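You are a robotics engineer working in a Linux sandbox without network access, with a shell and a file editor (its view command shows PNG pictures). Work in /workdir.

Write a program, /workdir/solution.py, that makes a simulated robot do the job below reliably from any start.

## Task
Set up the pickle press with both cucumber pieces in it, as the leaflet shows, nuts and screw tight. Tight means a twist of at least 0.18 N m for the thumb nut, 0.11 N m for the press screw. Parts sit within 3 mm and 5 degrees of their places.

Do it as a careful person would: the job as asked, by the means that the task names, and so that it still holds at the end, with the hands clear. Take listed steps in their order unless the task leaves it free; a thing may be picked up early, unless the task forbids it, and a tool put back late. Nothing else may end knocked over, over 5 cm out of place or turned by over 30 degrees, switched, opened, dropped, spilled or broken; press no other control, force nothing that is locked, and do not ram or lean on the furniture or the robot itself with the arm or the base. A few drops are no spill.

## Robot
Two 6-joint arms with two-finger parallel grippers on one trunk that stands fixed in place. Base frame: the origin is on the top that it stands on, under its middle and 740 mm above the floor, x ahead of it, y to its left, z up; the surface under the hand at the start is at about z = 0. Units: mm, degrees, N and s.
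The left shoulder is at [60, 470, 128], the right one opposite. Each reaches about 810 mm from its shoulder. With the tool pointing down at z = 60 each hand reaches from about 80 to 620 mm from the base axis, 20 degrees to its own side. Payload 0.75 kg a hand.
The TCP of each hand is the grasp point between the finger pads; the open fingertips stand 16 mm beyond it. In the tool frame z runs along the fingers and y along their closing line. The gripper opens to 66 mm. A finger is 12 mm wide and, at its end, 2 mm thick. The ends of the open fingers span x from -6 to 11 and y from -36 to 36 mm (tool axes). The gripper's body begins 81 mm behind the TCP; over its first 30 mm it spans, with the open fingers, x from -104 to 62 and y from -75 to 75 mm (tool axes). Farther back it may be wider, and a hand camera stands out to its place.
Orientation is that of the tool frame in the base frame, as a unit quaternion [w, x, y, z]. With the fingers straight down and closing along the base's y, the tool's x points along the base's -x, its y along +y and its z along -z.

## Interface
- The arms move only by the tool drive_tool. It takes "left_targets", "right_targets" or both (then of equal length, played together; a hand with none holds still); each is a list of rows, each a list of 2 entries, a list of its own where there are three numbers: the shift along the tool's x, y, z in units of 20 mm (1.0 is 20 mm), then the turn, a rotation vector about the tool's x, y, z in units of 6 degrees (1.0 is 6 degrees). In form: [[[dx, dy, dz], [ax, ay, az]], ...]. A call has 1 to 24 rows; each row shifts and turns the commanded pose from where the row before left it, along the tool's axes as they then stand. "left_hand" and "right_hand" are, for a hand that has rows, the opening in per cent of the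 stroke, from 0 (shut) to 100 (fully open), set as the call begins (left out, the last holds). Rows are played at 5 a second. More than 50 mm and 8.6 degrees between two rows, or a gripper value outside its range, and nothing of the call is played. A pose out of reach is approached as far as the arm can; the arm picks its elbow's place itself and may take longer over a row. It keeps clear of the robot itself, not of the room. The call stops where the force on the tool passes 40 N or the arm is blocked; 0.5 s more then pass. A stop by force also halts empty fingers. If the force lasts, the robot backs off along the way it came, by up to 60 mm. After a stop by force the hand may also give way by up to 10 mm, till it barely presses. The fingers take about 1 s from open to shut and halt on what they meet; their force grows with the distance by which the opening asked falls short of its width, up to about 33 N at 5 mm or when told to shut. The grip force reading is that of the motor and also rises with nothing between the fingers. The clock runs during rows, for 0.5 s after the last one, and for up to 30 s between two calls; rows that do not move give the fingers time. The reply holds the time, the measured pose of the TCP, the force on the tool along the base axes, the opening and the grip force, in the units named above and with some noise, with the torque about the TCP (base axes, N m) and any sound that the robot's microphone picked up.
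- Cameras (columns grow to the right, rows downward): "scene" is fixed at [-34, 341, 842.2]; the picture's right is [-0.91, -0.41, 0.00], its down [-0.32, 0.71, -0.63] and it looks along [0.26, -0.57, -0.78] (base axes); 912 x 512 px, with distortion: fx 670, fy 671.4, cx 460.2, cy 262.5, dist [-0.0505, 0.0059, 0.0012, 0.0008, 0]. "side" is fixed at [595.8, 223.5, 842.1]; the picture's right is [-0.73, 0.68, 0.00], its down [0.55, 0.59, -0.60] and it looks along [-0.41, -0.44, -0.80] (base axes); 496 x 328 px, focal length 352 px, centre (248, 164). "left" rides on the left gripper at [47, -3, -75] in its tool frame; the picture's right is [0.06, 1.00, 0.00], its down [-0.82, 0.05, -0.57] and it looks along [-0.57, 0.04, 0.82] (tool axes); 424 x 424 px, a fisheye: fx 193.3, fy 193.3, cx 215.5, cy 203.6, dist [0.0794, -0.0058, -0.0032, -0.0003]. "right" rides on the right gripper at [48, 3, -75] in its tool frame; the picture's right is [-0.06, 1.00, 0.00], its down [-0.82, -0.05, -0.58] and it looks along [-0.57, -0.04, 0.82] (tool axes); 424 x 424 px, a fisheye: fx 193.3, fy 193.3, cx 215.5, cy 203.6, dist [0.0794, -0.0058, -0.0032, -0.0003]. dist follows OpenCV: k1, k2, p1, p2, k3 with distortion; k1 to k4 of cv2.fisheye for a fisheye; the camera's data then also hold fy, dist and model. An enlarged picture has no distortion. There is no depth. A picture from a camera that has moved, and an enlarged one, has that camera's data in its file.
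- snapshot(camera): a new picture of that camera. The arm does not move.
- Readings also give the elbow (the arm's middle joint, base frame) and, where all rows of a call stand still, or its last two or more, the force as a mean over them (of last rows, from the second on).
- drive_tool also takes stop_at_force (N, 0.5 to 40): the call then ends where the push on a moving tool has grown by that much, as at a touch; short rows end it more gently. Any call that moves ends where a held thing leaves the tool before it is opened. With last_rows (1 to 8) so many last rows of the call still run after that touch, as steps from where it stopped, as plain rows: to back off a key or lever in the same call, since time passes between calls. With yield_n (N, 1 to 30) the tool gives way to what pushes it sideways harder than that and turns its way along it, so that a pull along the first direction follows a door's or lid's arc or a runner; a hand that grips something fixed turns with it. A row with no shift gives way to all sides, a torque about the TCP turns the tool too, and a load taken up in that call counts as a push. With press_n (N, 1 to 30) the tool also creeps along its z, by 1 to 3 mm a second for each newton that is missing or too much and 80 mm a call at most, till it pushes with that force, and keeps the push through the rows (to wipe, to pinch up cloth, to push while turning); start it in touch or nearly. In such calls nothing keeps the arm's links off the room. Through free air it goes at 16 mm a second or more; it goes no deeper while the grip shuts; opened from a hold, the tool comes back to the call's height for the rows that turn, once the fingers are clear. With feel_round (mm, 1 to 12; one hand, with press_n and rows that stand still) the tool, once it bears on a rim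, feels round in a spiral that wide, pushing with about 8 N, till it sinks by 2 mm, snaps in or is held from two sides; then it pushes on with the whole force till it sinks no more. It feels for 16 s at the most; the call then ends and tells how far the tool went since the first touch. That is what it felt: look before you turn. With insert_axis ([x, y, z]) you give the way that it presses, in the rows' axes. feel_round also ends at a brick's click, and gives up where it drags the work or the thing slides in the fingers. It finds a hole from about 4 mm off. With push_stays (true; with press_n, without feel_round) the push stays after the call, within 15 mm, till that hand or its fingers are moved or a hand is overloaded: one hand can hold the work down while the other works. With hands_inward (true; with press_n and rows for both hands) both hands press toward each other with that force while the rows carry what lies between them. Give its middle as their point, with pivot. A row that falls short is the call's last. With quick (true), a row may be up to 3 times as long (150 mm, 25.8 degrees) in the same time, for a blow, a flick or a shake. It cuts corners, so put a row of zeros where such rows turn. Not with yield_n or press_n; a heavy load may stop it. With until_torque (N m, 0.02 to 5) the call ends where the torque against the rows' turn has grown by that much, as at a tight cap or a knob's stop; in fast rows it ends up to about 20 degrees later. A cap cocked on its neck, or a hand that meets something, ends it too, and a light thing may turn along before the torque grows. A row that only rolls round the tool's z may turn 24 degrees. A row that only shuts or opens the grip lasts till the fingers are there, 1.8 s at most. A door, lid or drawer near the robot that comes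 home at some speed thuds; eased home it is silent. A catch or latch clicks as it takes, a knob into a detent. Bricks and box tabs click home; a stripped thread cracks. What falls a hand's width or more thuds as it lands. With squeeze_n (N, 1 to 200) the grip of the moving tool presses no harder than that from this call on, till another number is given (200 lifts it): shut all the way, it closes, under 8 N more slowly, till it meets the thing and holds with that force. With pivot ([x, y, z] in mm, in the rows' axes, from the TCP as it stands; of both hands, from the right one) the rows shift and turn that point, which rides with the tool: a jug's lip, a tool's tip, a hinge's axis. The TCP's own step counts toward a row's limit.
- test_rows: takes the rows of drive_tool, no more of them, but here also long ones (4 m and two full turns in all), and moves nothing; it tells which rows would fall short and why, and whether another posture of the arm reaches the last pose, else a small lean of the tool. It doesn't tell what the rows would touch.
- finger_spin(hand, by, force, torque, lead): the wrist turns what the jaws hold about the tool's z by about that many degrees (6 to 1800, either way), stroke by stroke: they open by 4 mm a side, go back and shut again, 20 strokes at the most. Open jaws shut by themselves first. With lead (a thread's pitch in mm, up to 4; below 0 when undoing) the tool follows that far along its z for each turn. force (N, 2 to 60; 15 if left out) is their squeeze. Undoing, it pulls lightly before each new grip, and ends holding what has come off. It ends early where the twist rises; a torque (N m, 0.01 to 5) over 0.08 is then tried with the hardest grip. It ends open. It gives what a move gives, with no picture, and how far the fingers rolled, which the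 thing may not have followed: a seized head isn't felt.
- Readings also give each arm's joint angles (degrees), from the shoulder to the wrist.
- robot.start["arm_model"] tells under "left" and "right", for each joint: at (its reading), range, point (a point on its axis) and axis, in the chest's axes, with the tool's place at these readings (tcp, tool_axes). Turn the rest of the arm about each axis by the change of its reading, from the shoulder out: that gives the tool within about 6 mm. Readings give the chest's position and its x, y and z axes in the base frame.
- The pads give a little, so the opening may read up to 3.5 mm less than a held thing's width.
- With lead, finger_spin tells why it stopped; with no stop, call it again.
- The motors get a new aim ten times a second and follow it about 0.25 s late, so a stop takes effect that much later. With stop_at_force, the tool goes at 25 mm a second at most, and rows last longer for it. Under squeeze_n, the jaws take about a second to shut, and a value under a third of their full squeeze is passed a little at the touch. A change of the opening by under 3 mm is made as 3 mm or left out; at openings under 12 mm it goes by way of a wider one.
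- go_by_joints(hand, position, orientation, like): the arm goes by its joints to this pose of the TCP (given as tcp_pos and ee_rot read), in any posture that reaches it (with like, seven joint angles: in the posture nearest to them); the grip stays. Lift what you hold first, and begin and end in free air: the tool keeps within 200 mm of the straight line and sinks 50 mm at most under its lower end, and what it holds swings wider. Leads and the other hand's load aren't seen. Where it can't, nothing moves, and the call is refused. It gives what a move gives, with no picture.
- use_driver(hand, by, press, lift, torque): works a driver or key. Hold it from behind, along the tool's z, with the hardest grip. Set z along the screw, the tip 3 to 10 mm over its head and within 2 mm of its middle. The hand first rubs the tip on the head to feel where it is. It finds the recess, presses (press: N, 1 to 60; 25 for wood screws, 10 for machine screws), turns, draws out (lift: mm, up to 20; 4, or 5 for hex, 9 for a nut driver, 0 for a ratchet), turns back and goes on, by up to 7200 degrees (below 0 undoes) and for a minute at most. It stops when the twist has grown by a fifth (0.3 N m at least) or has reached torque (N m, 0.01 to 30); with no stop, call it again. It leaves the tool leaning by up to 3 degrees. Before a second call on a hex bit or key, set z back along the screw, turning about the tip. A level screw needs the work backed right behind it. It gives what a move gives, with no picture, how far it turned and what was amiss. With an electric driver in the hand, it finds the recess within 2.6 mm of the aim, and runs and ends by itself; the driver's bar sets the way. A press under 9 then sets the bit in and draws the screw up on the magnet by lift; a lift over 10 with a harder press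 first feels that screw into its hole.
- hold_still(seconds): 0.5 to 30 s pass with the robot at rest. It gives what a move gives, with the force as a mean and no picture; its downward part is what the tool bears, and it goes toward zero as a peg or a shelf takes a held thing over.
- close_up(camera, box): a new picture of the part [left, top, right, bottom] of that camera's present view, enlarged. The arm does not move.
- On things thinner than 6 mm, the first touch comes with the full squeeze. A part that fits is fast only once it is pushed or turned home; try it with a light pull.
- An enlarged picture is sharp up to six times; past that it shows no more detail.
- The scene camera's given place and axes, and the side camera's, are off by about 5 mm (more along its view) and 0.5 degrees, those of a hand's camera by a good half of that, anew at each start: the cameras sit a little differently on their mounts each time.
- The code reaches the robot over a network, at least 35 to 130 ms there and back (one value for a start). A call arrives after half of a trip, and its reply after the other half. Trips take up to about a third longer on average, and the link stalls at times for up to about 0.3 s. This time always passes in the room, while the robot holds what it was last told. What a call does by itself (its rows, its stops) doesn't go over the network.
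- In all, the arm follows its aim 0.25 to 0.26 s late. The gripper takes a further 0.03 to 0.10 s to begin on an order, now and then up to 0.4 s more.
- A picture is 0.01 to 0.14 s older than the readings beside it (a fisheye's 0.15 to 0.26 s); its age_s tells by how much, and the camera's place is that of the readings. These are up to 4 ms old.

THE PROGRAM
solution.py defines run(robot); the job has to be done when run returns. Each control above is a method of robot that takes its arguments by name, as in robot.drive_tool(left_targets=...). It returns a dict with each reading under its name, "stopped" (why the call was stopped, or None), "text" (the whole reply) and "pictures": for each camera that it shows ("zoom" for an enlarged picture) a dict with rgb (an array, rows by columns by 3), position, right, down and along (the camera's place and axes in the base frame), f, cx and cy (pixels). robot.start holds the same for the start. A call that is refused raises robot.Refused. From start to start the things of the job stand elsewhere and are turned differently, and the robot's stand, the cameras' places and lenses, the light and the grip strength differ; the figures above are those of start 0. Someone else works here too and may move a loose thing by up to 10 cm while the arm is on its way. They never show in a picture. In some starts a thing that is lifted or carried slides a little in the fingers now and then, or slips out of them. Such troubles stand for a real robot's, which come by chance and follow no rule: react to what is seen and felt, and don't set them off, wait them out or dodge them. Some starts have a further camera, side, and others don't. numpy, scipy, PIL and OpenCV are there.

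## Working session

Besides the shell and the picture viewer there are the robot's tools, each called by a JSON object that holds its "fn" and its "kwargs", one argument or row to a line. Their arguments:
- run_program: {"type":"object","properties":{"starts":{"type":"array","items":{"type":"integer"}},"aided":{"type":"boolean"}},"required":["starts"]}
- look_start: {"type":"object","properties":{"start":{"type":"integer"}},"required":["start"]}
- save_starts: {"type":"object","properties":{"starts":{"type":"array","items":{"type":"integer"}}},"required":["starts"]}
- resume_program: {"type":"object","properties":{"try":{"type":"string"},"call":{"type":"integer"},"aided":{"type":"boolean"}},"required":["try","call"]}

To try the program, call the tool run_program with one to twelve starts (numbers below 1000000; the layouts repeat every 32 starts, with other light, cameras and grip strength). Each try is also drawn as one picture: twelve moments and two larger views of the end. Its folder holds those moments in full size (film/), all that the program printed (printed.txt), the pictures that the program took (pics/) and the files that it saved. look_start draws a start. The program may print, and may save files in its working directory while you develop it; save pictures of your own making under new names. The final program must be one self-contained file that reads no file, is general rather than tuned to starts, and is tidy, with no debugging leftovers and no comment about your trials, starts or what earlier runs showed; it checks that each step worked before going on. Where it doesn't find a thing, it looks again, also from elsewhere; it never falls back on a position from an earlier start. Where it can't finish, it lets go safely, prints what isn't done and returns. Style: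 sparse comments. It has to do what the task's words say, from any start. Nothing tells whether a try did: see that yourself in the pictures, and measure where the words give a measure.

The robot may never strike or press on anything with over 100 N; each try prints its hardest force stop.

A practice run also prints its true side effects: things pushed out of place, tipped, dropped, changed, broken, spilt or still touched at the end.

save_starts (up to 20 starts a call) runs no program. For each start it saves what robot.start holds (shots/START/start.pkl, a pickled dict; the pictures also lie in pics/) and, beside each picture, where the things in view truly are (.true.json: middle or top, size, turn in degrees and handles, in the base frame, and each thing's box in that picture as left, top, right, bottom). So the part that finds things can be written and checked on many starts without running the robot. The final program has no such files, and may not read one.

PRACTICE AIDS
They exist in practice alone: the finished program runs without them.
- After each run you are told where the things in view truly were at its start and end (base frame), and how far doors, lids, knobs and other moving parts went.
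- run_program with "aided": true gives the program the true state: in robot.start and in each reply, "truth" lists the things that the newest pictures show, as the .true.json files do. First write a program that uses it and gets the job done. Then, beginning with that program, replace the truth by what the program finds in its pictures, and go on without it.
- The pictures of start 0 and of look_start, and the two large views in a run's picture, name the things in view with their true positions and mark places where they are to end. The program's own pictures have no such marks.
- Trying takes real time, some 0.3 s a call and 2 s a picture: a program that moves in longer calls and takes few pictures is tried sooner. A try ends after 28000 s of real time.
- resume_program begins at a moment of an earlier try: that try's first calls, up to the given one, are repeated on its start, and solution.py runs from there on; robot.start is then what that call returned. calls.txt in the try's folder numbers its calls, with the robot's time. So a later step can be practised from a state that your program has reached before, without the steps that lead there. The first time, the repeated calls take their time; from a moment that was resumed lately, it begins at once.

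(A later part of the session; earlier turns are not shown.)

{"fn": "run_program", "kwargs": {
  "starts": [280,287,260,276,150,131,170,146],
  "aided": true
}}

```text
start 280: the program ran to its end; ended at 860 s after 551 calls; force stops 0; side effects: none; picture: runs/075_start280/film.png
truly, at the start (base frame, mm): enamel dish middle [470.0, 185.0, 25.0], turned 2.0 degrees; cucumber piece middle [154.0, 39.0, 15.0], turned 114.0 degrees; cucumber piece middle [443.0, 51.0, 15.0], turned -28.0 degrees; drop lid middle [433.0, -372.0, 15.0], turned 123.0 degrees; yoke bar middle [272.0, -104.0, 8.0], turned -91.0 degrees; thumb nut middle [143.0, -237.0, 8.0], turned -111.0 degrees; thumb nut middle [218.0, -379.0, 8.0], turned -35.0 degrees; press screw middle [146.0, -113.0, 21.0], turned -1.0 degrees; bamboo board middle [275.0, 95.0, 5.0], turned -90.0 degrees; press frame middle [395.0, -120.0, 62.0], turned -90.0 degrees; screw stand middle [300.0, -298.0, 11.0], turned -90.0 degrees; new cartridge middle [335.0, 300.0, 38.0], turned 90.0 degrees; leaflet middle [614.0, -120.0, 133.0], turned -90.0 degrees; lock knob middle [355.0, 470.0, 159.0], turned -90.0 degrees; sealing collar middle [355.0, 470.0, 116.0], turned -90.0 degrees; filter housing middle [355.0, 470.0, 87.0], turned 90.0 degrees
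truly, at the end (base frame, mm): enamel dish middle [396.0, -123.0, 47.0], turned -88.0 degrees; cucumber piece middle [372.0, -122.0, 41.0], turned 92.0 degrees; cucumber piece middle [419.0, -117.0, 41.0], turned -88.0 degrees; drop lid middle [396.0, -122.0, 71.0], turned 92.0 degrees; yoke bar middle [396.0, -123.0, 100.0], turned -88.0 degrees; thumb nut middle [399.0, -213.0, 116.0], turned 148.0 degrees; thumb nut middle [393.0, -34.0, 116.0], turned -49.0 degrees; press screw middle [396.0, -123.0, 117.0], turned -117.0 degrees; lock knob middle [355.0, 470.0, 159.0], turned -90.0 degrees; filter housing middle [355.0, 470.0, 87.0], turned 90.0 degrees; stained cartridge middle [355.0, 470.0, 70.0], turned 90.0 degrees; new cartridge middle [335.0, 300.0, 38.0], turned 90.0 degrees; screw stand middle [300.0, -298.0, 11.0], turned -90.0 degrees; press frame middle [396.0, -124.0, 62.0], turned -88.0 degrees; steel tray middle [335.0, 660.0, 14.0], turned -90.0 degrees; leaflet middle [614.0, 500.0, 133.0], turned -90.0 degrees

start 287: the program ran to its end; ended at 17 s after 13 calls; force stops 0; side effects: none; picture: runs/075_start287/film.png
truly, at the start (base frame, mm): enamel dish middle [444.0, 149.0, 25.0], turned -85.0 degrees; cucumber piece middle [264.0, 93.0, 21.0], turned -91.0 degrees; cucumber piece middle [219.0, -137.0, 15.0], turned 112.0 degrees; drop lid middle [154.0, -318.0, 15.0], turned -79.0 degrees; yoke bar middle [97.0, -35.0, 8.0], turned -89.0 degrees; thumb nut middle [315.0, -408.0, 8.0], turned -14.0 degrees; thumb nut middle [382.0, -525.0, 8.0], turned 115.0 degrees; press screw middle [433.0, -416.0, 21.0], turned -39.0 degrees; lock knob middle [355.0, 470.0, 159.0], turned -90.0 degrees; filter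 housing middle [355.0, 470.0, 87.0], turned 90.0 degrees; stained cartridge middle [355.0, 470.0, 70.0], turned 90.0 degrees; screw stand middle [300.0, -298.0, 11.0], turned -90.0 degrees; leaflet middle [614.0, 500.0, 133.0], turned -90.0 degrees; new cartridge middle [335.0, 300.0, 38.0], turned 90.0 degrees; steel tray middle [335.0, 660.0, 14.0], turned -90.0 degrees; press frame middle [395.0, -120.0, 62.0], turned -90.0 degrees
truly, at the end (base frame, mm): enamel dish middle [444.0, 149.0, 25.0], turned -85.0 degrees; cucumber piece middle [264.0, 93.0, 21.0], turned -91.0 degrees; cucumber piece middle [219.0, -137.0, 15.0], turned 112.0 degrees; drop lid middle [154.0, -318.0, 15.0], turned -79.0 degrees; yoke bar middle [97.0, -35.0, 8.0], turned -89.0 degrees; thumb nut middle [315.0, -408.0, 8.0], turned -14.0 degrees; thumb nut middle [382.0, -525.0, 8.0], turned 115.0 degrees; press screw middle [433.0, -416.0, 21.0], turned -39.0 degrees; lock knob middle [355.0, 470.0, 159.0], turned -90.0 degrees; filter housing middle [355.0, 470.0, 87.0], turned 90.0 degrees; stained cartridge middle [355.0, 470.0, 70.0], turned 90.0 degrees; new cartridge middle [335.0, 300.0, 38.0], turned 90.0 degrees; press frame middle [395.0, -120.0, 62.0], turned -90.0 degrees; leaflet middle [583.0, -162.0, 133.0], turned -90.0 degrees; bamboo board middle [295.0, 92.0, 5.0], turned -91.0 degrees; screw stand middle [300.0, -298.0, 11.0], turned -90.0 degrees

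start 260: the program ran to its end; ended at 974 s after 589 calls; force stops 0; side effects: none; picture: runs/075_start260/film.png
truly, at the start (base frame, mm): enamel dish middle [419.0, 180.0, 25.0], turned -105.0 degrees; cucumber piece middle [124.0, 195.0, 15.0], turned -19.0 degrees; cucumber piece middle [140.0, 22.0, 15.0], turned 1.0 degrees; drop lid middle [406.0, -305.0, 15.0], turned 77.0 degrees; yoke bar middle [169.0, -270.0, 8.0], turned -91.0 degrees; thumb nut middle [288.0, -329.0, 8.0], turned 16.0 degrees; thumb nut middle [226.0, -117.0, 8.0], turned -148.0 degrees; press screw middle [129.0, -75.0, 21.0], turned 155.0 degrees; bamboo board middle [275.0, 145.0, 5.0], turned -90.0 degrees; press frame middle [395.0, -70.0, 62.0], turned -90.0 degrees; screw stand middle [300.0, -248.0, 11.0], turned -90.0 degrees; leaflet middle [614.0, -70.0, 133.0], turned -90.0 degrees; new cartridge middle [335.0, 350.0, 38.0], turned 90.0 degrees
truly, at the end (base frame, mm): enamel dish middle [394.0, -71.0, 47.0], turned -90.0 degrees; cucumber piece middle [419.0, -71.0, 41.0], turned -90.0 degrees; cucumber piece middle [373.0, -70.0, 41.0], turned 90.0 degrees; drop lid middle [395.0, -71.0, 71.0], turned 90.0 degrees; yoke bar middle [395.0, -71.0, 100.0], turned -90.0 degrees; thumb nut middle [395.0, -162.0, 116.0], turned -6.0 degrees; thumb nut middle [394.0, 18.0, 116.0], turned -167.0 degrees; press screw middle [395.0, -71.0, 117.0], turned -41.0 degrees; lock knob middle [355.0, 520.0, 159.0], turned -90.0 degrees; filter housing middle [355.0, 520.0, 87.0], turned 90.0 degrees; new cartridge middle [335.0, 350.0, 38.0], turned 90.0 degrees; stained cartridge middle [355.0, 520.0, 70.0], turned 90.0 degrees; screw stand middle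 [300.0, -248.0, 11.0], turned -90.0 degrees; bamboo board middle [275.0, 145.0, 5.0], turned -90.0 degrees; leaflet middle [613.0, 550.0, 133.0], turned -90.0 degrees; steel tray middle [335.0, 710.0, 14.0], turned -90.0 degrees

start 276: the program ran to its end; ended at 1174 s after 718 calls; force stops 0; side effects: none; picture: runs/075_start276/film.png
truly, at the start (base frame, mm): enamel dish middle [437.0, 248.0, 25.0], turned -13.0 degrees; cucumber piece middle [187.0, 299.0, 15.0], turned 11.0 degrees; cucumber piece middle [119.0, 61.0, 15.0], turned -92.0 degrees; drop lid middle [422.0, -343.0, 15.0], turned -3.0 degrees; yoke bar middle [277.0, -32.0, 8.0], turned -82.0 degrees; thumb nut middle [198.0, -341.0, 8.0], turned -155.0 degrees; thumb nut middle [151.0, -251.0, 8.0], turned 76.0 degrees; press screw middle [148.0, -46.0, 21.0], turned 166.0 degrees; screw stand middle [300.0, -248.0, 11.0], turned -90.0 degrees; bamboo board middle [252.0, 168.0, 5.0], turned -52.0 degrees; press frame middle [395.0, -70.0, 62.0], turned -90.0 degrees; new cartridge middle [335.0, 350.0, 38.0], turned 90.0 degrees; leaflet middle [602.0, -59.0, 133.0], turned -89.0 degrees; lock knob middle [355.0, 520.0, 159.0], turned -90.0 degrees; sealing collar middle [355.0, 520.0, 116.0], turned -90.0 degrees; filter housing middle [355.0, 520.0, 87.0], turned 90.0 degrees
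truly, at the end (base frame, mm): enamel dish middle [391.0, -70.0, 47.0], turned -91.0 degrees; cucumber piece middle [415.0, -66.0, 41.0], turned -91.0 degrees; cucumber piece middle [367.0, -71.0, 41.0], turned -91.0 degrees; drop lid middle [390.0, -72.0, 71.0], turned 88.0 degrees; yoke bar middle [391.0, -71.0, 100.0], turned -91.0 degrees; thumb nut middle [390.0, -161.0, 116.0], turned 143.0 degrees; thumb nut middle [393.0, 19.0, 116.0], turned 97.0 degrees; press screw middle [391.0, -71.0, 117.0], turned -166.0 degrees; lock knob middle [355.0, 520.0, 159.0], turned -90.0 degrees; filter housing middle [355.0, 520.0, 87.0], turned 90.0 degrees; new cartridge middle [335.0, 350.0, 38.0], turned 90.0 degrees; stained cartridge middle [355.0, 520.0, 70.0], turned 90.0 degrees; screw stand middle [300.0, -248.0, 11.0], turned -90.0 degrees; bamboo board middle [252.0, 168.0, 5.0], turned -52.0 degrees; leaflet middle [614.0, 550.0, 133.0], turned -90.0 degrees; steel tray middle [335.0, 710.0, 14.0], turned -90.0 degrees

start 150: the program ran to its end; ended at 934 s after 581 calls; force stops 0; side effects: none; picture: runs/075_start150/film.png
truly, at the start (base frame, mm): enamel dish middle [416.0, 164.0, 25.0], turned 85.0 degrees; cucumber piece middle [144.0, 121.0, 15.0], turned -66.0 degrees; cucumber piece middle [243.0, -49.0, 15.0], turned -50.0 degrees; drop lid middle [282.0, -460.0, 15.0], turned 91.0 degrees; yoke bar middle [246.0, -317.0, 8.0], turned 180.0 degrees; thumb nut middle [447.0, -326.0, 8.0], turned -62.0 degrees; thumb nut middle [190.0, -244.0, 8.0], turned -156.0 degrees; press screw middle [403.0, -243.0, 21.0], turned 73.0 degrees; lock knob middle [355.0, 520.0, 159.0], turned -90.0 degrees; filter housing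 middle [355.0, 520.0, 87.0], turned 90.0 degrees; stained cartridge middle [355.0, 520.0, 70.0], turned 90.0 degrees; new cartridge middle [335.0, 350.0, 38.0], turned 90.0 degrees; screw stand middle [300.0, -248.0, 11.0], turned -90.0 degrees; leaflet middle [614.0, 550.0, 133.0], turned -90.0 degrees; leaflet middle [592.0, -160.0, 133.0], turned -91.0 degrees; press frame middle [395.0, -70.0, 62.0], turned -90.0 degrees
truly, at the end (base frame, mm): enamel dish middle [385.0, -68.0, 47.0], turned 84.0 degrees; cucumber piece middle [361.0, -67.0, 41.0], turned -96.0 degrees; cucumber piece middle [408.0, -69.0, 41.0], turned -96.0 degrees; drop lid middle [385.0, -68.0, 71.0], turned 84.0 degrees; yoke bar middle [386.0, -68.0, 100.0], turned -95.0 degrees; thumb nut middle [394.0, 21.0, 116.0], turned -70.0 degrees; thumb nut middle [377.0, -158.0, 116.0], turned 140.0 degrees; press screw middle [386.0, -68.0, 117.0], turned -177.0 degrees; lock knob middle [355.0, 520.0, 159.0], turned -90.0 degrees; filter housing middle [355.0, 520.0, 87.0], turned 90.0 degrees; new cartridge middle [335.0, 350.0, 38.0], turned 90.0 degrees; stained cartridge middle [355.0, 520.0, 70.0], turned 90.0 degrees; screw stand middle [300.0, -248.0, 11.0], turned -90.0 degrees; bamboo board middle [275.0, 145.0, 5.0], turned -90.0 degrees; leaflet middle [614.0, 550.0, 133.0], turned -90.0 degrees; leaflet middle [592.0, -160.0, 133.0], turned -91.0 degrees

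start 131: the program ran to its end; ended at 1045 s after 652 calls; force stops 0; side effects: none; picture: runs/075_start131/film.png
truly, at the start (base frame, mm): enamel dish middle [447.0, 219.0, 25.0], turned 10.0 degrees; cucumber piece middle [245.0, 263.0, 15.0], turned -2.0 degrees; cucumber piece middle [350.0, 109.0, 15.0], turned 171.0 degrees; drop lid middle [298.0, -360.0, 15.0], turned 17.0 degrees; yoke bar middle [235.0, -72.0, 8.0], turned -90.0 degrees; thumb nut middle [133.0, -34.0, 8.0], turned 127.0 degrees; thumb nut middle [103.0, -342.0, 8.0], turned 59.0 degrees; press screw middle [128.0, -222.0, 21.0], turned 118.0 degrees; press frame middle [345.0, -70.0, 62.0], turned -90.0 degrees; screw stand middle [250.0, -248.0, 11.0], turned -90.0 degrees; bamboo board middle [225.0, 145.0, 5.0], turned -90.0 degrees; leaflet middle [552.0, -112.0, 133.0], turned -90.0 degrees; new cartridge middle [285.0, 350.0, 38.0], turned 90.0 degrees; filter housing middle [305.0, 520.0, 87.0], turned 90.0 degrees; stained cartridge middle [305.0, 520.0, 70.0], turned 90.0 degrees
truly, at the end (base frame, mm): enamel dish middle [346.0, -70.0, 47.0], turned -87.0 degrees; cucumber piece middle [324.0, -73.0, 41.0], turned -87.0 degrees; cucumber piece middle [370.0, -67.0, 41.0], turned 93.0 degrees; drop lid middle [345.0, -69.0, 71.0], turned 93.0 degrees; yoke bar middle [347.0, -68.0, 100.0], turned -88.0 degrees; thumb nut middle [350.0, -159.0, 116.0], turned 78.0 degrees; thumb nut middle [342.0, 21.0, 116.0], turned 109.0 degrees; press screw middle [347.0, -68.0, 117.0], turned -165.0 degrees; filter housing middle [305.0, 520.0, 87.0], turned 90.0 degrees; stained cartridge middle [305.0, 520.0, 70.0], turned 90.0 degrees; new cartridge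 middle [285.0, 350.0, 38.0], turned 90.0 degrees; screw stand middle [250.0, -248.0, 11.0], turned -90.0 degrees; leaflet middle [564.0, 550.0, 133.0], turned -90.0 degrees; bamboo board middle [225.0, 145.0, 5.0], turned -90.0 degrees; leaflet middle [552.0, -112.0, 133.0], turned -90.0 degrees; press frame middle [346.0, -69.0, 62.0], turned -87.0 degrees

start 170: the program ran to its end; ended at 863 s after 553 calls; force stops 0; side effects: none; picture: runs/075_start170/film.png
truly, at the start (base frame, mm): enamel dish middle [415.0, 208.0, 25.0], turned -62.0 degrees; cucumber piece middle [19.0, 128.0, 15.0], turned -78.0 degrees; cucumber piece middle [269.0, 143.0, 21.0], turned -80.0 degrees; drop lid middle [369.0, -283.0, 15.0], turned 102.0 degrees; yoke bar middle [134.0, -39.0, 8.0], turned 98.0 degrees; thumb nut middle [223.0, -184.0, 8.0], turned -98.0 degrees; thumb nut middle [277.0, -338.0, 8.0], turned 71.0 degrees; press screw middle [128.0, -345.0, 21.0], turned -29.0 degrees; leaflet middle [546.0, -127.0, 133.0], turned -88.0 degrees; bamboo board middle [264.0, 197.0, 5.0], turned -87.0 degrees; press frame middle [345.0, -70.0, 62.0], turned -90.0 degrees; screw stand middle [250.0, -248.0, 11.0], turned -90.0 degrees; new cartridge middle [285.0, 350.0, 38.0], turned 90.0 degrees; lock knob middle [305.0, 520.0, 159.0], turned -90.0 degrees; filter housing middle [305.0, 520.0, 87.0], turned 90.0 degrees; stained cartridge middle [305.0, 520.0, 70.0], turned 90.0 degrees
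truly, at the end (base frame, mm): enamel dish middle [345.0, -84.0, 47.0], turned -98.0 degrees; cucumber piece middle [321.0, -80.0, 41.0], turned -98.0 degrees; cucumber piece middle [370.0, -83.0, 41.0], turned 82.0 degrees; drop lid middle [346.0, -83.0, 71.0], turned 82.0 degrees; yoke bar middle [346.0, -84.0, 100.0], turned 82.0 degrees; thumb nut middle [357.0, 6.0, 116.0], turned -135.0 degrees; thumb nut middle [333.0, -172.0, 116.0], turned 37.0 degrees; press screw middle [346.0, -84.0, 117.0], turned -100.0 degrees; lock knob middle [305.0, 520.0, 159.0], turned -90.0 degrees; filter housing middle [305.0, 520.0, 87.0], turned 90.0 degrees; stained cartridge middle [305.0, 520.0, 70.0], turned 90.0 degrees; new cartridge middle [285.0, 350.0, 38.0], turned 90.0 degrees; screw stand middle [250.0, -248.0, 11.0], turned -90.0 degrees; bamboo board middle [264.0, 197.0, 5.0], turned -87.0 degrees; leaflet middle [564.0, 550.0, 133.0], turned -90.0 degrees; leaflet middle [552.0, -144.0, 133.0], turned -89.0 degrees

start 146: the program ran to its end; ended at 898 s after 540 calls; force stops 0; side effects: none; picture: runs/075_start146/film.png
truly, at the start (base frame, mm): enamel dish middle [418.0, 191.0, 25.0], turned -99.0 degrees; cucumber piece middle [105.0, -57.0, 15.0], turned -82.0 degrees; cucumber piece middle [281.0, 178.0, 21.0], turned -104.0 degrees; drop lid middle [411.0, -386.0, 15.0], turned -121.0 degrees; yoke bar middle [282.0, -23.0, 8.0], turned -94.0 degrees; thumb nut middle [242.0, -184.0, 8.0], turned 24.0 degrees; thumb nut middle [274.0, -354.0, 8.0], turned -163.0 degrees; press screw middle [177.0, -244.0, 21.0], turned -92.0 degrees; bamboo board middle [251.0, 185.0, 5.0], turned -104.0 degrees; press frame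 middle [395.0, -70.0, 62.0], turned -90.0 degrees; screw stand middle [300.0, -248.0, 11.0], turned -90.0 degrees; new cartridge middle [335.0, 350.0, 38.0], turned 90.0 degrees; leaflet middle [589.0, -37.0, 133.0], turned -89.0 degrees; lock knob middle [355.0, 520.0, 159.0], turned -90.0 degrees; sealing collar middle [355.0, 520.0, 116.0], turned -90.0 degrees; filter housing middle [355.0, 520.0, 87.0], turned 90.0 degrees
truly, at the end (base frame, mm): enamel dish middle [388.0, -64.0, 47.0], turned -88.0 degrees; cucumber piece middle [412.0, -63.0, 41.0], turned -88.0 degrees; cucumber piece middle [364.0, -64.0, 41.0], turned -87.0 degrees; drop lid middle [388.0, -64.0, 71.0], turned -88.0 degrees; yoke bar middle [389.0, -64.0, 100.0], turned -88.0 degrees; thumb nut middle [385.0, 25.0, 116.0], turned 33.0 degrees; thumb nut middle [392.0, -155.0, 116.0], turned 177.0 degrees; press screw middle [389.0, -64.0, 117.0], turned -42.0 degrees; lock knob middle [355.0, 520.0, 159.0], turned -90.0 degrees; sealing collar middle [355.0, 520.0, 116.0], turned -90.0 degrees; filter housing middle [355.0, 520.0, 87.0], turned 90.0 degrees; new cartridge middle [335.0, 350.0, 38.0], turned 90.0 degrees; stained cartridge middle [355.0, 520.0, 70.0], turned 90.0 degrees; screw stand middle [300.0, -248.0, 11.0], turned -90.0 degrees; bamboo board middle [252.0, 186.0, 5.0], turned -104.0 degrees; leaflet middle [613.0, 550.0, 133.0], turned -90.0 degrees
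```

```bash
cd /workdir; cat runs/075_start287/log.txt | cut -c1-200 | tail -20; for r in runs/075_*; do echo == $r; grep -E "RECENTRE|HAUL|INJECT|BACK|ASTRAY|!!|FIND_FRAME|left the tool|blocked|force on" $r/log.txt | sed 's/  */ /g' | cut -c1-150; done
```

```text
[  17.3] Traceback (most recent call last):
  File "trial", line 15, in run
  File "solution.py", line 1176, in survey
    spare = [view for arm in self.arms for view in self.calibrate(arm)]
                                                   ~~~~~~~~~~~~~~^^^^^
  File "solution.py", line 1152, in calibrate
    raise Failed("the press frame was not found")
<run_path>.Failed: the press frame was not found

[  17.3] wall 16
== runs/075_start131
[ 482.1] RECENTRE #282 True nut q5 81 off [ 3.66 -2.36 1.73] moved [ 0.59 -0.5 -0.02]
[ 623.7] RECENTRE #374 True nut q5 162 off [ 0.23 -5.89 2.69] moved [1.49 4.33 0.69]
[ 665.0] RECENTRE #397 True nut q5 80 off [ 4.12 -1.93 3.79] moved [-2.23 3.15 -0.04]
[ 825.2] ASTRAY #510 1.92 dish [-1.04 0.79 21.72] lid [-1.19 1.57 55.32] yaw 0.2
[ 858.9] ASTRAY #531 1.92 dish [-1.1 0.72 21.58] lid [-1.29 1.45 55.23] yaw 0.1
[ 883.6] ASTRAY #547 2.28 dish [-0.99 0.72 21.67] lid [-1.65 1.37 55.37] yaw 0.0
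[ 902.1] ASTRAY #559 2.07 dish [-0.96 0.79 21.73] lid [-1.48 1.33 55.44] yaw 0.3
[ 925.2] ASTRAY #575 1.32 dish [-0.87 0.69 21.7 ] lid [-0.65 1.18 55.37] yaw 0.6
[ 970.6] ASTRAY #612 1.17 dish [-0.82 0.63 21.65] lid [-0.59 1.01 55.29] yaw 0.5
[ 971.8] INJECT [-38.35 -14.21 -0.45 -0.11 -0.13 28.96]
[ 999.1] HAUL #628 [ 2.53 1.66 0.44 0.07 -0.06 -4.26] frame [306. -76.83 0.44] h117.5 t0.1 s0.98/163 TRUE [309.0, -75.0, 62.0] -63.0 0
[1006.9] ASTRAY #632 1.16 dish [-1. 0.59 21.92] lid [-0.69 0.84 55.45] yaw 0.5
[1006.9] BACK [ 36.16 4.91 -0.09 -0.14 -0.09 -27.33]
[1032.4] HAUL #646 [ 1.71 1.19 0.52 0. -0.08 2.64] frame [343.38 -70.58 0.52] h92.8 t0.1 s0.98/182 TRUE [346.0, -69.0, 62.0] -87.0 0
[1040.5] ASTRAY #650 1.16 dish [-0.79 0.53 21.66] lid [-0.63 0.89 55.32] yaw 0.5
== runs/075_start146
[ 271.3] FIND_FRAME #134 frame [398.15 -68.86 0.63] h90.3 t0.3 s0.71/172 TRUE [396.0, -70.0, 62.0] -90.0 0
[ 465.8] RECENTRE #261 True nut q5 162 off [1.73 4.11 0.57] moved [-1.1 -2.56 0.03]
[ 634.6] RECENTRE #372 True nut q5 162 off [ 0.53 -5.78 3.72] moved [ 0.75 4.61 -0.21]
[ 720.1] FIND_FRAME #421 frame [397.72 -61.48 -0.11] h90.7 t0.5 s0.93/158 TRUE [395.0, -63.0, 62.0] -89.0 0
[ 848.0] ASTRAY #509 1.00 dish [ 0.45 1.04 22.18] lid [ 0.7 -0.04 55.89] yaw -0.6
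[ 849.2] INJECT [-32.03 -34.81 -0.48 -0. 0.2 23.98]
[ 866.9] HAUL #521 [ 2.37 9.74 0.16 0.18 0.03 -5.21] frame [366.76 -87.77 0.16] h109.4 t0.2 s0.98/166 TRUE [364.0, -88.0, 62.0] -71.0 0
[ 870.9] ASTRAY #524 1.50 dish [ 0.61 0.29 21.95] lid [ 1.53 -0.24 55.62] yaw -0.5
[ 870.9] BACK [ 30.81 18.79 -0.36 -0.06 0.16 -19.38]
[ 889.2] HAUL #535 [-7.06 4.29 0.68 0.05 0.02 2.35] frame [390.42 -64.51 0.68] h92.5 t0.1 s0.98/139 TRUE [388.0, -65.0, 62.0] -88.0 0
[ 893.2] ASTRAY #538 1.73 dish [ 0.85 0.44 21.85] lid [ 1.83 -0.19 55.46] yaw -0.5
== runs/075_start150
[ 165.3] !! pick Retry 1473
[ 536.5] RECENTRE #318 True nut q5 162 off [-1.76 -7.52 5.94] moved [ 4.31 5.82 -0.67]
[ 565.6] RECENTRE #335 True nut q5 162 off [ 2.36 -10.49 5.45] moved [-0.03 8.66 -0.08]
[ 582.6] RECENTRE #344 True nut q5 162 off [ 1.58 -5.15 3.79] moved [-0.23 3.93 0.14]
[ 601.1] RECENTRE #354 True nut q5 163 off [ 0.85 -4.24 4.45] moved [-0.15 3.73 0.02]
[ 629.7] RECENTRE #370 True nut q5 80 off [ 4.01 -0.64 0.88] moved [-2.6 1.42 0.4 ]
[ 785.9] ASTRAY #478 2.22 dish [-0.32 1.32 22.26] lid [-0.2 -1.05 55.84] yaw -0.2
[ 820.6] ASTRAY #500 2.44 dish [-0.29 1.47 22.42] lid [-0.15 -1.09 55.98] yaw -0.3
[ 842.4] ASTRAY #513 1.38 dish [-0.24 1.51 22.5 ] lid [ 0.33 1.1 56.34] yaw -0.4
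[ 884.3] ASTRAY #548 1.21 dish [-0.42 1.52 22.53] lid [ 0.22 0.87 56.17] yaw -0.7
[ 885.4] INJECT [-47.35 -23.57 -0.62 0.16 0.29 -15.42]
[ 906.5] HAUL #562 [ 8.29 -2.46 0.06 0.11 -0.13 -2.34] frame [362.87 -75.99 0.06] h73.1 t0.2 s0.89/154 TRUE [360.0, -72.0, 62.0] -106.0 0
[ 909.6] ASTRAY #565 1.18 dish [ 0.61 0.07 22.57] lid [ 1.32 -0.01 56.47] yaw -0.3
[ 909.6] BACK [35.15 2.44 0.27 -0.12 0.19 16.49]
[ 926.0] HAUL #576 [-9.76 0.93 0.52 0.18 -0.21 -5.55] frame [388.02 -72.37 0.52] h84.1 t0.3 s0.99/140 TRUE [385.0, -69.0, 62.0] -96.0 0
[ 929.6] ASTRAY #579 1.03 dish [ 0.22 0.23 22.34] lid [ 1.06 0.21 56.13] yaw -0.5
== runs/075_start170
[ 119.0] !! pick Retry 1473
[ 577.1] RECENTRE #359 True nut q5 162 off [ -3.83 -11.42 4.6 ] moved [ 7.52 8.33 -0.2 ]
[ 816.8] ASTRAY #521 0.84 dish [ 0.13 0.69 22.26] lid [ 0.13 -0.04 55.94] yaw -0.5
[ 818.0] INJECT [-20.08 -37.27 0.65 0.09 -0.2 -16.71]
[ 835.6] HAUL #533 [ 7.81 3.18 -0.29 -0.22 0.24 4.29] frame [339.98 -95.66 -0.29] h75.8 t0.3 s1.00/138 TRUE [337.0, -94.0, 62.0] -104.0 0
[ 838.4] ASTRAY #536 1.14 dish [ 0.11 0.32 22.38] lid [ 0.51 -0.57 55.84] yaw 0.2
[ 838.4] BACK [ 7.88 24.06 0.36 0.16 -0.25 14.33]
[ 855.1] HAUL #548 [ 0.43 -13.33 -0.34 -0.27 0.27 -7.56] frame [348.35 -84.73 -0.34] h82.4 t0.4 s1.00/134 TRUE [345.0, -83.0, 62.0] -98.0 0
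[ 857.5] ASTRAY #551 1.17 dish [-0.74 0.3 22.53] lid [-0.31 -0.51 56.08] yaw -0.1
== runs/075_start260
[ 568.6] RECENTRE #332 True nut q5 162 off [ 1.1 -4.84 0.4 ] moved [ 0.32 3.64 -0.65]
[ 684.4] FIND_FRAME #399 frame [401.06 -61.12 1.47] h91.7 t0.7 s0.89/163 TRUE [397.0, -65.0, 62.0] -89.0 0
[ 808.6] ASTRAY #479 1.04 dish [-0.09 1.02 22.11] lid [-0.13 -0.35 55.82] yaw 0.2
[ 810.3] INJECT [-16.2 -39.32 -0.73 0.21 0.62 14.11]
[ 831.7] HAUL #494 [-3.48 7.8 0.88 -0.06 -0.32 -3.39] frame [381.67 -93.28 0.88] h102.4 t0.3 s0.96/167 TRUE [377.0, -96.0, 62.0] -78.0 0
[ 835.8] ASTRAY #497 2.82 dish [ 1.04 0.35 22.15] lid [ 2.56 -1.02 55.72] yaw -0.0
[ 871.3] ASTRAY #518 2.95 dish [ 0.7 0.26 22.21] lid [ 2.48 -1.14 55.74] yaw -0.1
[ 896.7] ASTRAY #533 0.87 dish [ 0.8 0.18 22.27] lid [ 0.6 -0.3 55.83] yaw -0.4
[ 945.8] ASTRAY #573 0.92 dish [ 0.67 0.41 22.44] lid [ 0.56 -0.35 55.94] yaw -0.4
[ 945.8] BACK [ 18.75 27.71 -0.59 0.34 0.37 -12.27]
[ 964.9] HAUL #584 [ 0.76 -0.9 1.02 -0.28 -0.47 0.43] frame [400.52 -67.6 1.02] h90.7 t0.5 s1.00/148 TRUE [395.0, -72.0, 62.0] -90.0 0
[ 968.4] ASTRAY #587 0.97 dish [ 0.99 0.02 21.9 ] lid [ 0.76 -0.46 55.51] yaw -0.5
== runs/075_start276
[ 700.8] RECENTRE #406 True nut q5 162 off [-10.92 1.88 -6.86] moved [ 8.23 -0.97 0.3 ]
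[ 715.3] RECENTRE #415 True nut q5 162 off [-3.87 1.54 -6.71] moved [ 2.06 -0.62 -0. ]
[ 759.5] RECENTRE #442 True nut q5 -162 off [ -1.6 5.53 -20.18] moved [ 0.11 -0.37 -0.06]
[ 823.7] RECENTRE #482 True nut q5 69 off [-4.13 -3.69 -6.72] moved [ 2.28 0.12 -0.51]
[ 889.6] FIND_FRAME #532 frame [405.38 -74.74 -0.89] h86.7 t0.4 s0.91/133 TRUE [403.0, -74.0, 62.0] -94.0 0
[1015.5] ASTRAY #612 0.67 dish [ 0.33 0.88 21.78] lid [ 0.47 0.27 55.58] yaw -0.1
[1016.8] INJECT [-40.32 -31.26 -0.4 0.08 -0.04 18.8 ]
[1037.8] FIND_FRAME #626 frame [374.55 -97.9 0.46] h96.0 t0.1 s0.92/178 TRUE [373.0, -98.0, 62.0] -84.0 0
[1037.8] HAUL #626 [ 9.82 6.25 0.46 -0.06 0.05 -9.8 ] frame [374.55 -97.9 0.46] h96.0 t0.1 s0.92/178 TRUE [373.0, -98.0, 62.0] -84.0 0
[1042.6] ASTRAY #629 2.03 dish [ 1.01 0.47 21.85] lid [ 1.94 -0.51 55.52] yaw -0.4
[1079.7] ASTRAY #651 2.01 dish [ 0.95 0.56 21.88] lid [ 1.83 -0.43 55.6 ] yaw -0.4
[1100.3] ASTRAY #663 1.47 dish [ 0.82 0.65 22.01] lid [-0.51 1.37 55.82] yaw -0.5
[1147.6] ASTRAY #702 1.45 dish [ 0.77 0.59 22. ] lid [-0.54 1.38 55.84] yaw -0.5
[1147.6] BACK [21.77 28.59 -0.18 0.17 0.01 -5.76]
[1165.8] HAUL #713 [-2.77 -1.06 0.2 -0.12 0.09 -1.15] frame [393.44 -70.79 0.2 ] h89.1 t0.2 s1.00/140 TRUE [392.0, -71.0, 62.0] -91.0 0
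[1169.7] ASTRAY #716 1.53 dish [ 0.53 0.67 21.95] lid [-0.8 1.35 55.56] yaw -0.5
== runs/075_start280
[ 399.3] RECENTRE #241 True nut q5 162 off [4.52 0.58 1.42] moved [-5. -1.55 -0.94]
[ 480.9] RECENTRE #285 True nut q5 60 off [3.29 3.72 2.25] moved [-6.84 -3.34 -0.19]
[ 512.1] FIND_FRAME #320 frame [ 381.8 -123.91 0.6 ] h93.8 t0.4 s0.96/189 TRUE [379.0, -120.0, 62.0] -86.0 0
[ 605.7] RECENTRE #375 True nut q5 162 off [-4.04 -1.11 -1.45] moved [ 2.96 -0.44 -0.05]
[ 719.4] FIND_FRAME #458 frame [ 387.48 -128.07 -0.31] h96.0 t0.3 s0.96/177 TRUE [385.0, -124.0, 62.0] -84.0 0
[ 806.4] ASTRAY #517 0.61 dish [ 0.73 -0.37 22.43] lid [ 0.07 -0.43 56.18] yaw -0.1
[ 807.6] INJECT [-11.02 -50.66 0.42 0.01 0.31 21.85]
[ 827.6] HAUL #531 [-8.6 7.65 -0.33 -0.17 -0.34 -2.32] frame [ 368.08 -170.68 -0.33] h115.6 t0.4 s1.00/146 TRUE [366.0, -167.0, 62.0] -64.0 0
[ 831.9] ASTRAY #534 1.66 dish [ 0.71 -0.48 22.46] lid [ 1.28 -0.69 56.2 ] yaw -0.3
[ 831.9] BACK [ 30.15 47.41 0.72 0.25 0.19 -25.94]
[ 852.1] HAUL #546 [ 0.09 -3.95 -0.35 -0.26 -0.25 1.91] frame [ 398.04 -127.45 -0.35] h91.6 t0.4 s0.99/140 TRUE [396.0, -124.0, 62.0] -88.0 0
[ 854.7] ASTRAY #549 1.54 dish [ 0.91 -0.41 22.37] lid [ 1.38 -0.77 56.05] yaw -0.2
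== runs/075_start287
```

```bash
cd /workdir && ls && wc -l src/*.py && cat src/60_survey.py
```

```text
dev
pics
runs
shots
solution.py
src
start0
   267 src/10_geom.py
   212 src/20_parts.py
   147 src/30_fit.py
   130 src/40_find.py
   317 src/50_arm.py
   119 src/60_survey.py
   182 src/70_plan.py
   357 src/80_handle.py
   136 src/85_thread.py
   254 src/90_steps.py
  2121 total


# ---------------------------------------------------------------- getting to know the table

WANTED = (("cucumber", 2), ("board", 1), ("screw", 1), ("yoke", 1), ("lid", 1), ("stand", 1), ("nut", 2), ("dish", 1),
          ("cartridge", 1))
BYSTANDERS = ("board", "stand", "cartridge")
# Places to look at (x, y toward the arm's own side, the hand's turn) so that the whole table is seen.
LOOKOUTS = ((370, 430, 50), (310, 300, -30), (180, 290, 0), (150, 140, -30), (330, 130, 20))
MORE_LOOKOUTS = ((260, 420, -40), (470, 330, 0), (480, 170, -40), (430, 40, 30), (270, 30, -40), (260, 190, 60), (90, 220, 40))


class Survey:
    """Finds the parts, and with them how each arm and camera truly lies."""

    def __init__(self, robot):
        self.robot, self.room = robot, Room()
        self.arms = [Arm(robot, name, self.room) for name in ("right", "left")]
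        self.views = []

    @staticmethod
    def look_round(arm, lookouts):
        views = []
        for x, y, yaw in lookouts:
            T = arm.vantage(vec(x, y * arm.side, 0), 270, -yaw * arm.side)
            if T is not None:
                arm.travel(T, OPEN, still=4)
                views.append(arm.look())
        return views

    @staticmethod
    def park(arm):
        T = shift(300, 390 * arm.side, 290) @ DOWN
        if norm(between(arm.T, T)[:3]) > 40:
            arm.travel(arm.rolled(T) if arm.held else T, None if arm.held else OPEN)

    @staticmethod
    def locate_camera(arm, views):
        """Takes the camera's place on the hand from where the open fingers show."""
        rig, shifts = arm.rig, []
        for view in views:
            fingers = Fingers(view)
            fit([view], [fingers], (10, 6, 3, 1.5, 1))
            shifts += [(inv(view.tool) @ fingers.T)[:3, 3]] * (fingers.support > 0.75)
        if not shifts:
            raise Failed(f"the {arm.name} hand's camera does not show the fingers")
        rig.x[8:11] -= np.median(shifts, 0)
        rig.mean[8:11], rig.sigma[8:11] = rig.x[8:11], 0.2
        for view in views:
            view.place()
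            view.mask = view.hand_mask(view.tool, view.width)

    def sight_frame(self, view):
        area = around(self.room.frame.p, 220) if self.room.frame else TABLE
        for score, x, y, yaw in candidates("frame", [view], (), area, 0, 2):
            frame = Thing("frame", flat(x, y, 0, yaw), vec(30, 30, 20, 5, 5, 20))
            fit([view], [frame], (20, 12, 6, 3, 2))
            if score > 0.5 and frame.support > 0.8 and frame.seen > 110:
                return frame
        return None

    def add_frame_view(self, view):
        """Lays the view onto the frame, then lets the arm's figures take up the difference."""
        seen, room = self.sight_frame(view), self.room
        if seen is None:
            return False
        if room.frame is None:
            room.frame = Thing("frame", levelled(seen.T))
            room.parts.append(room.frame)
        view.lay_onto(room.frame, nearest(halves(seen.T), room.frame.T))
        self.views.append(view)
        fit(self.views, [room.frame], (3, 2), calibrate=True)
        return True

    def calibrate(self, arm):
        spare = self.look_round(arm, LOOKOUTS)
        self.locate_camera(arm, spare)
        if not (self.room.frame or any(map(self.add_frame_view, spare))):
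            raise Failed("the press frame was not found")
        good = 0
        for yaw, sway, distance in ((0, 0, 250), (65, 16, 230), (-65, -16, 230), (-20, 20, 210), (20, -20, 270),
                                    (90, 0, 260), (-90, 0, 260), (0, 0, 300)):
            T = arm.vantage(self.room.frame.p, distance, yaw, sway)
            if T is not None and good < 5 and T[2, 3] > 170:
                arm.travel(T, still=4)
                good += self.add_frame_view(arm.look())
        if good < 3:
            raise Failed(f"the {arm.name} hand's camera did not get a clear view of the frame")
        self.park(arm)
        return [v for v in spare if v not in self.views]

    def identify(self):
        """Adds the things that the views show; returns the kinds that the job needs and still lacks."""
        room = self.room
        for kind, count in WANTED:
            for _ in range(count - len(room.all(kind))):
                room.parts += find(kind, self.views, room.parts, count=3)[:1]
        return [kind for kind, count in WANTED if len(room.all(kind)) < count and kind not in BYSTANDERS]

    def survey(self):
        for arm in self.arms:
            self.park(arm)
        spare = [view for arm in self.arms for view in self.calibrate(arm)]
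        for view in spare:
            view.place()
        self.views += spare
        room, lacking = self.room, self.identify()
        for arm in self.arms:
            if lacking:
                self.views += self.look_round(arm, MORE_LOOKOUTS)
                self.park(arm)
                lacking = self.identify()
        if lacking:
            raise Failed(f"the {lacking[0]} was not found")
        marks = [t for t in room.parts if t.kind in ("frame", "dish", "lid", "yoke", "stand", "cucumber") and t.support > 0.5]
        fit(self.views, marks, (6, 3, 2, 1.5), room.parts, calibrate=True)
        for thing in room.without(*marks):
            fit(best_views(self.views, thing, 4), [thing], (6, 3, 2), room.parts)
        self.views, room.home = [], levelled(room.frame.T)
```

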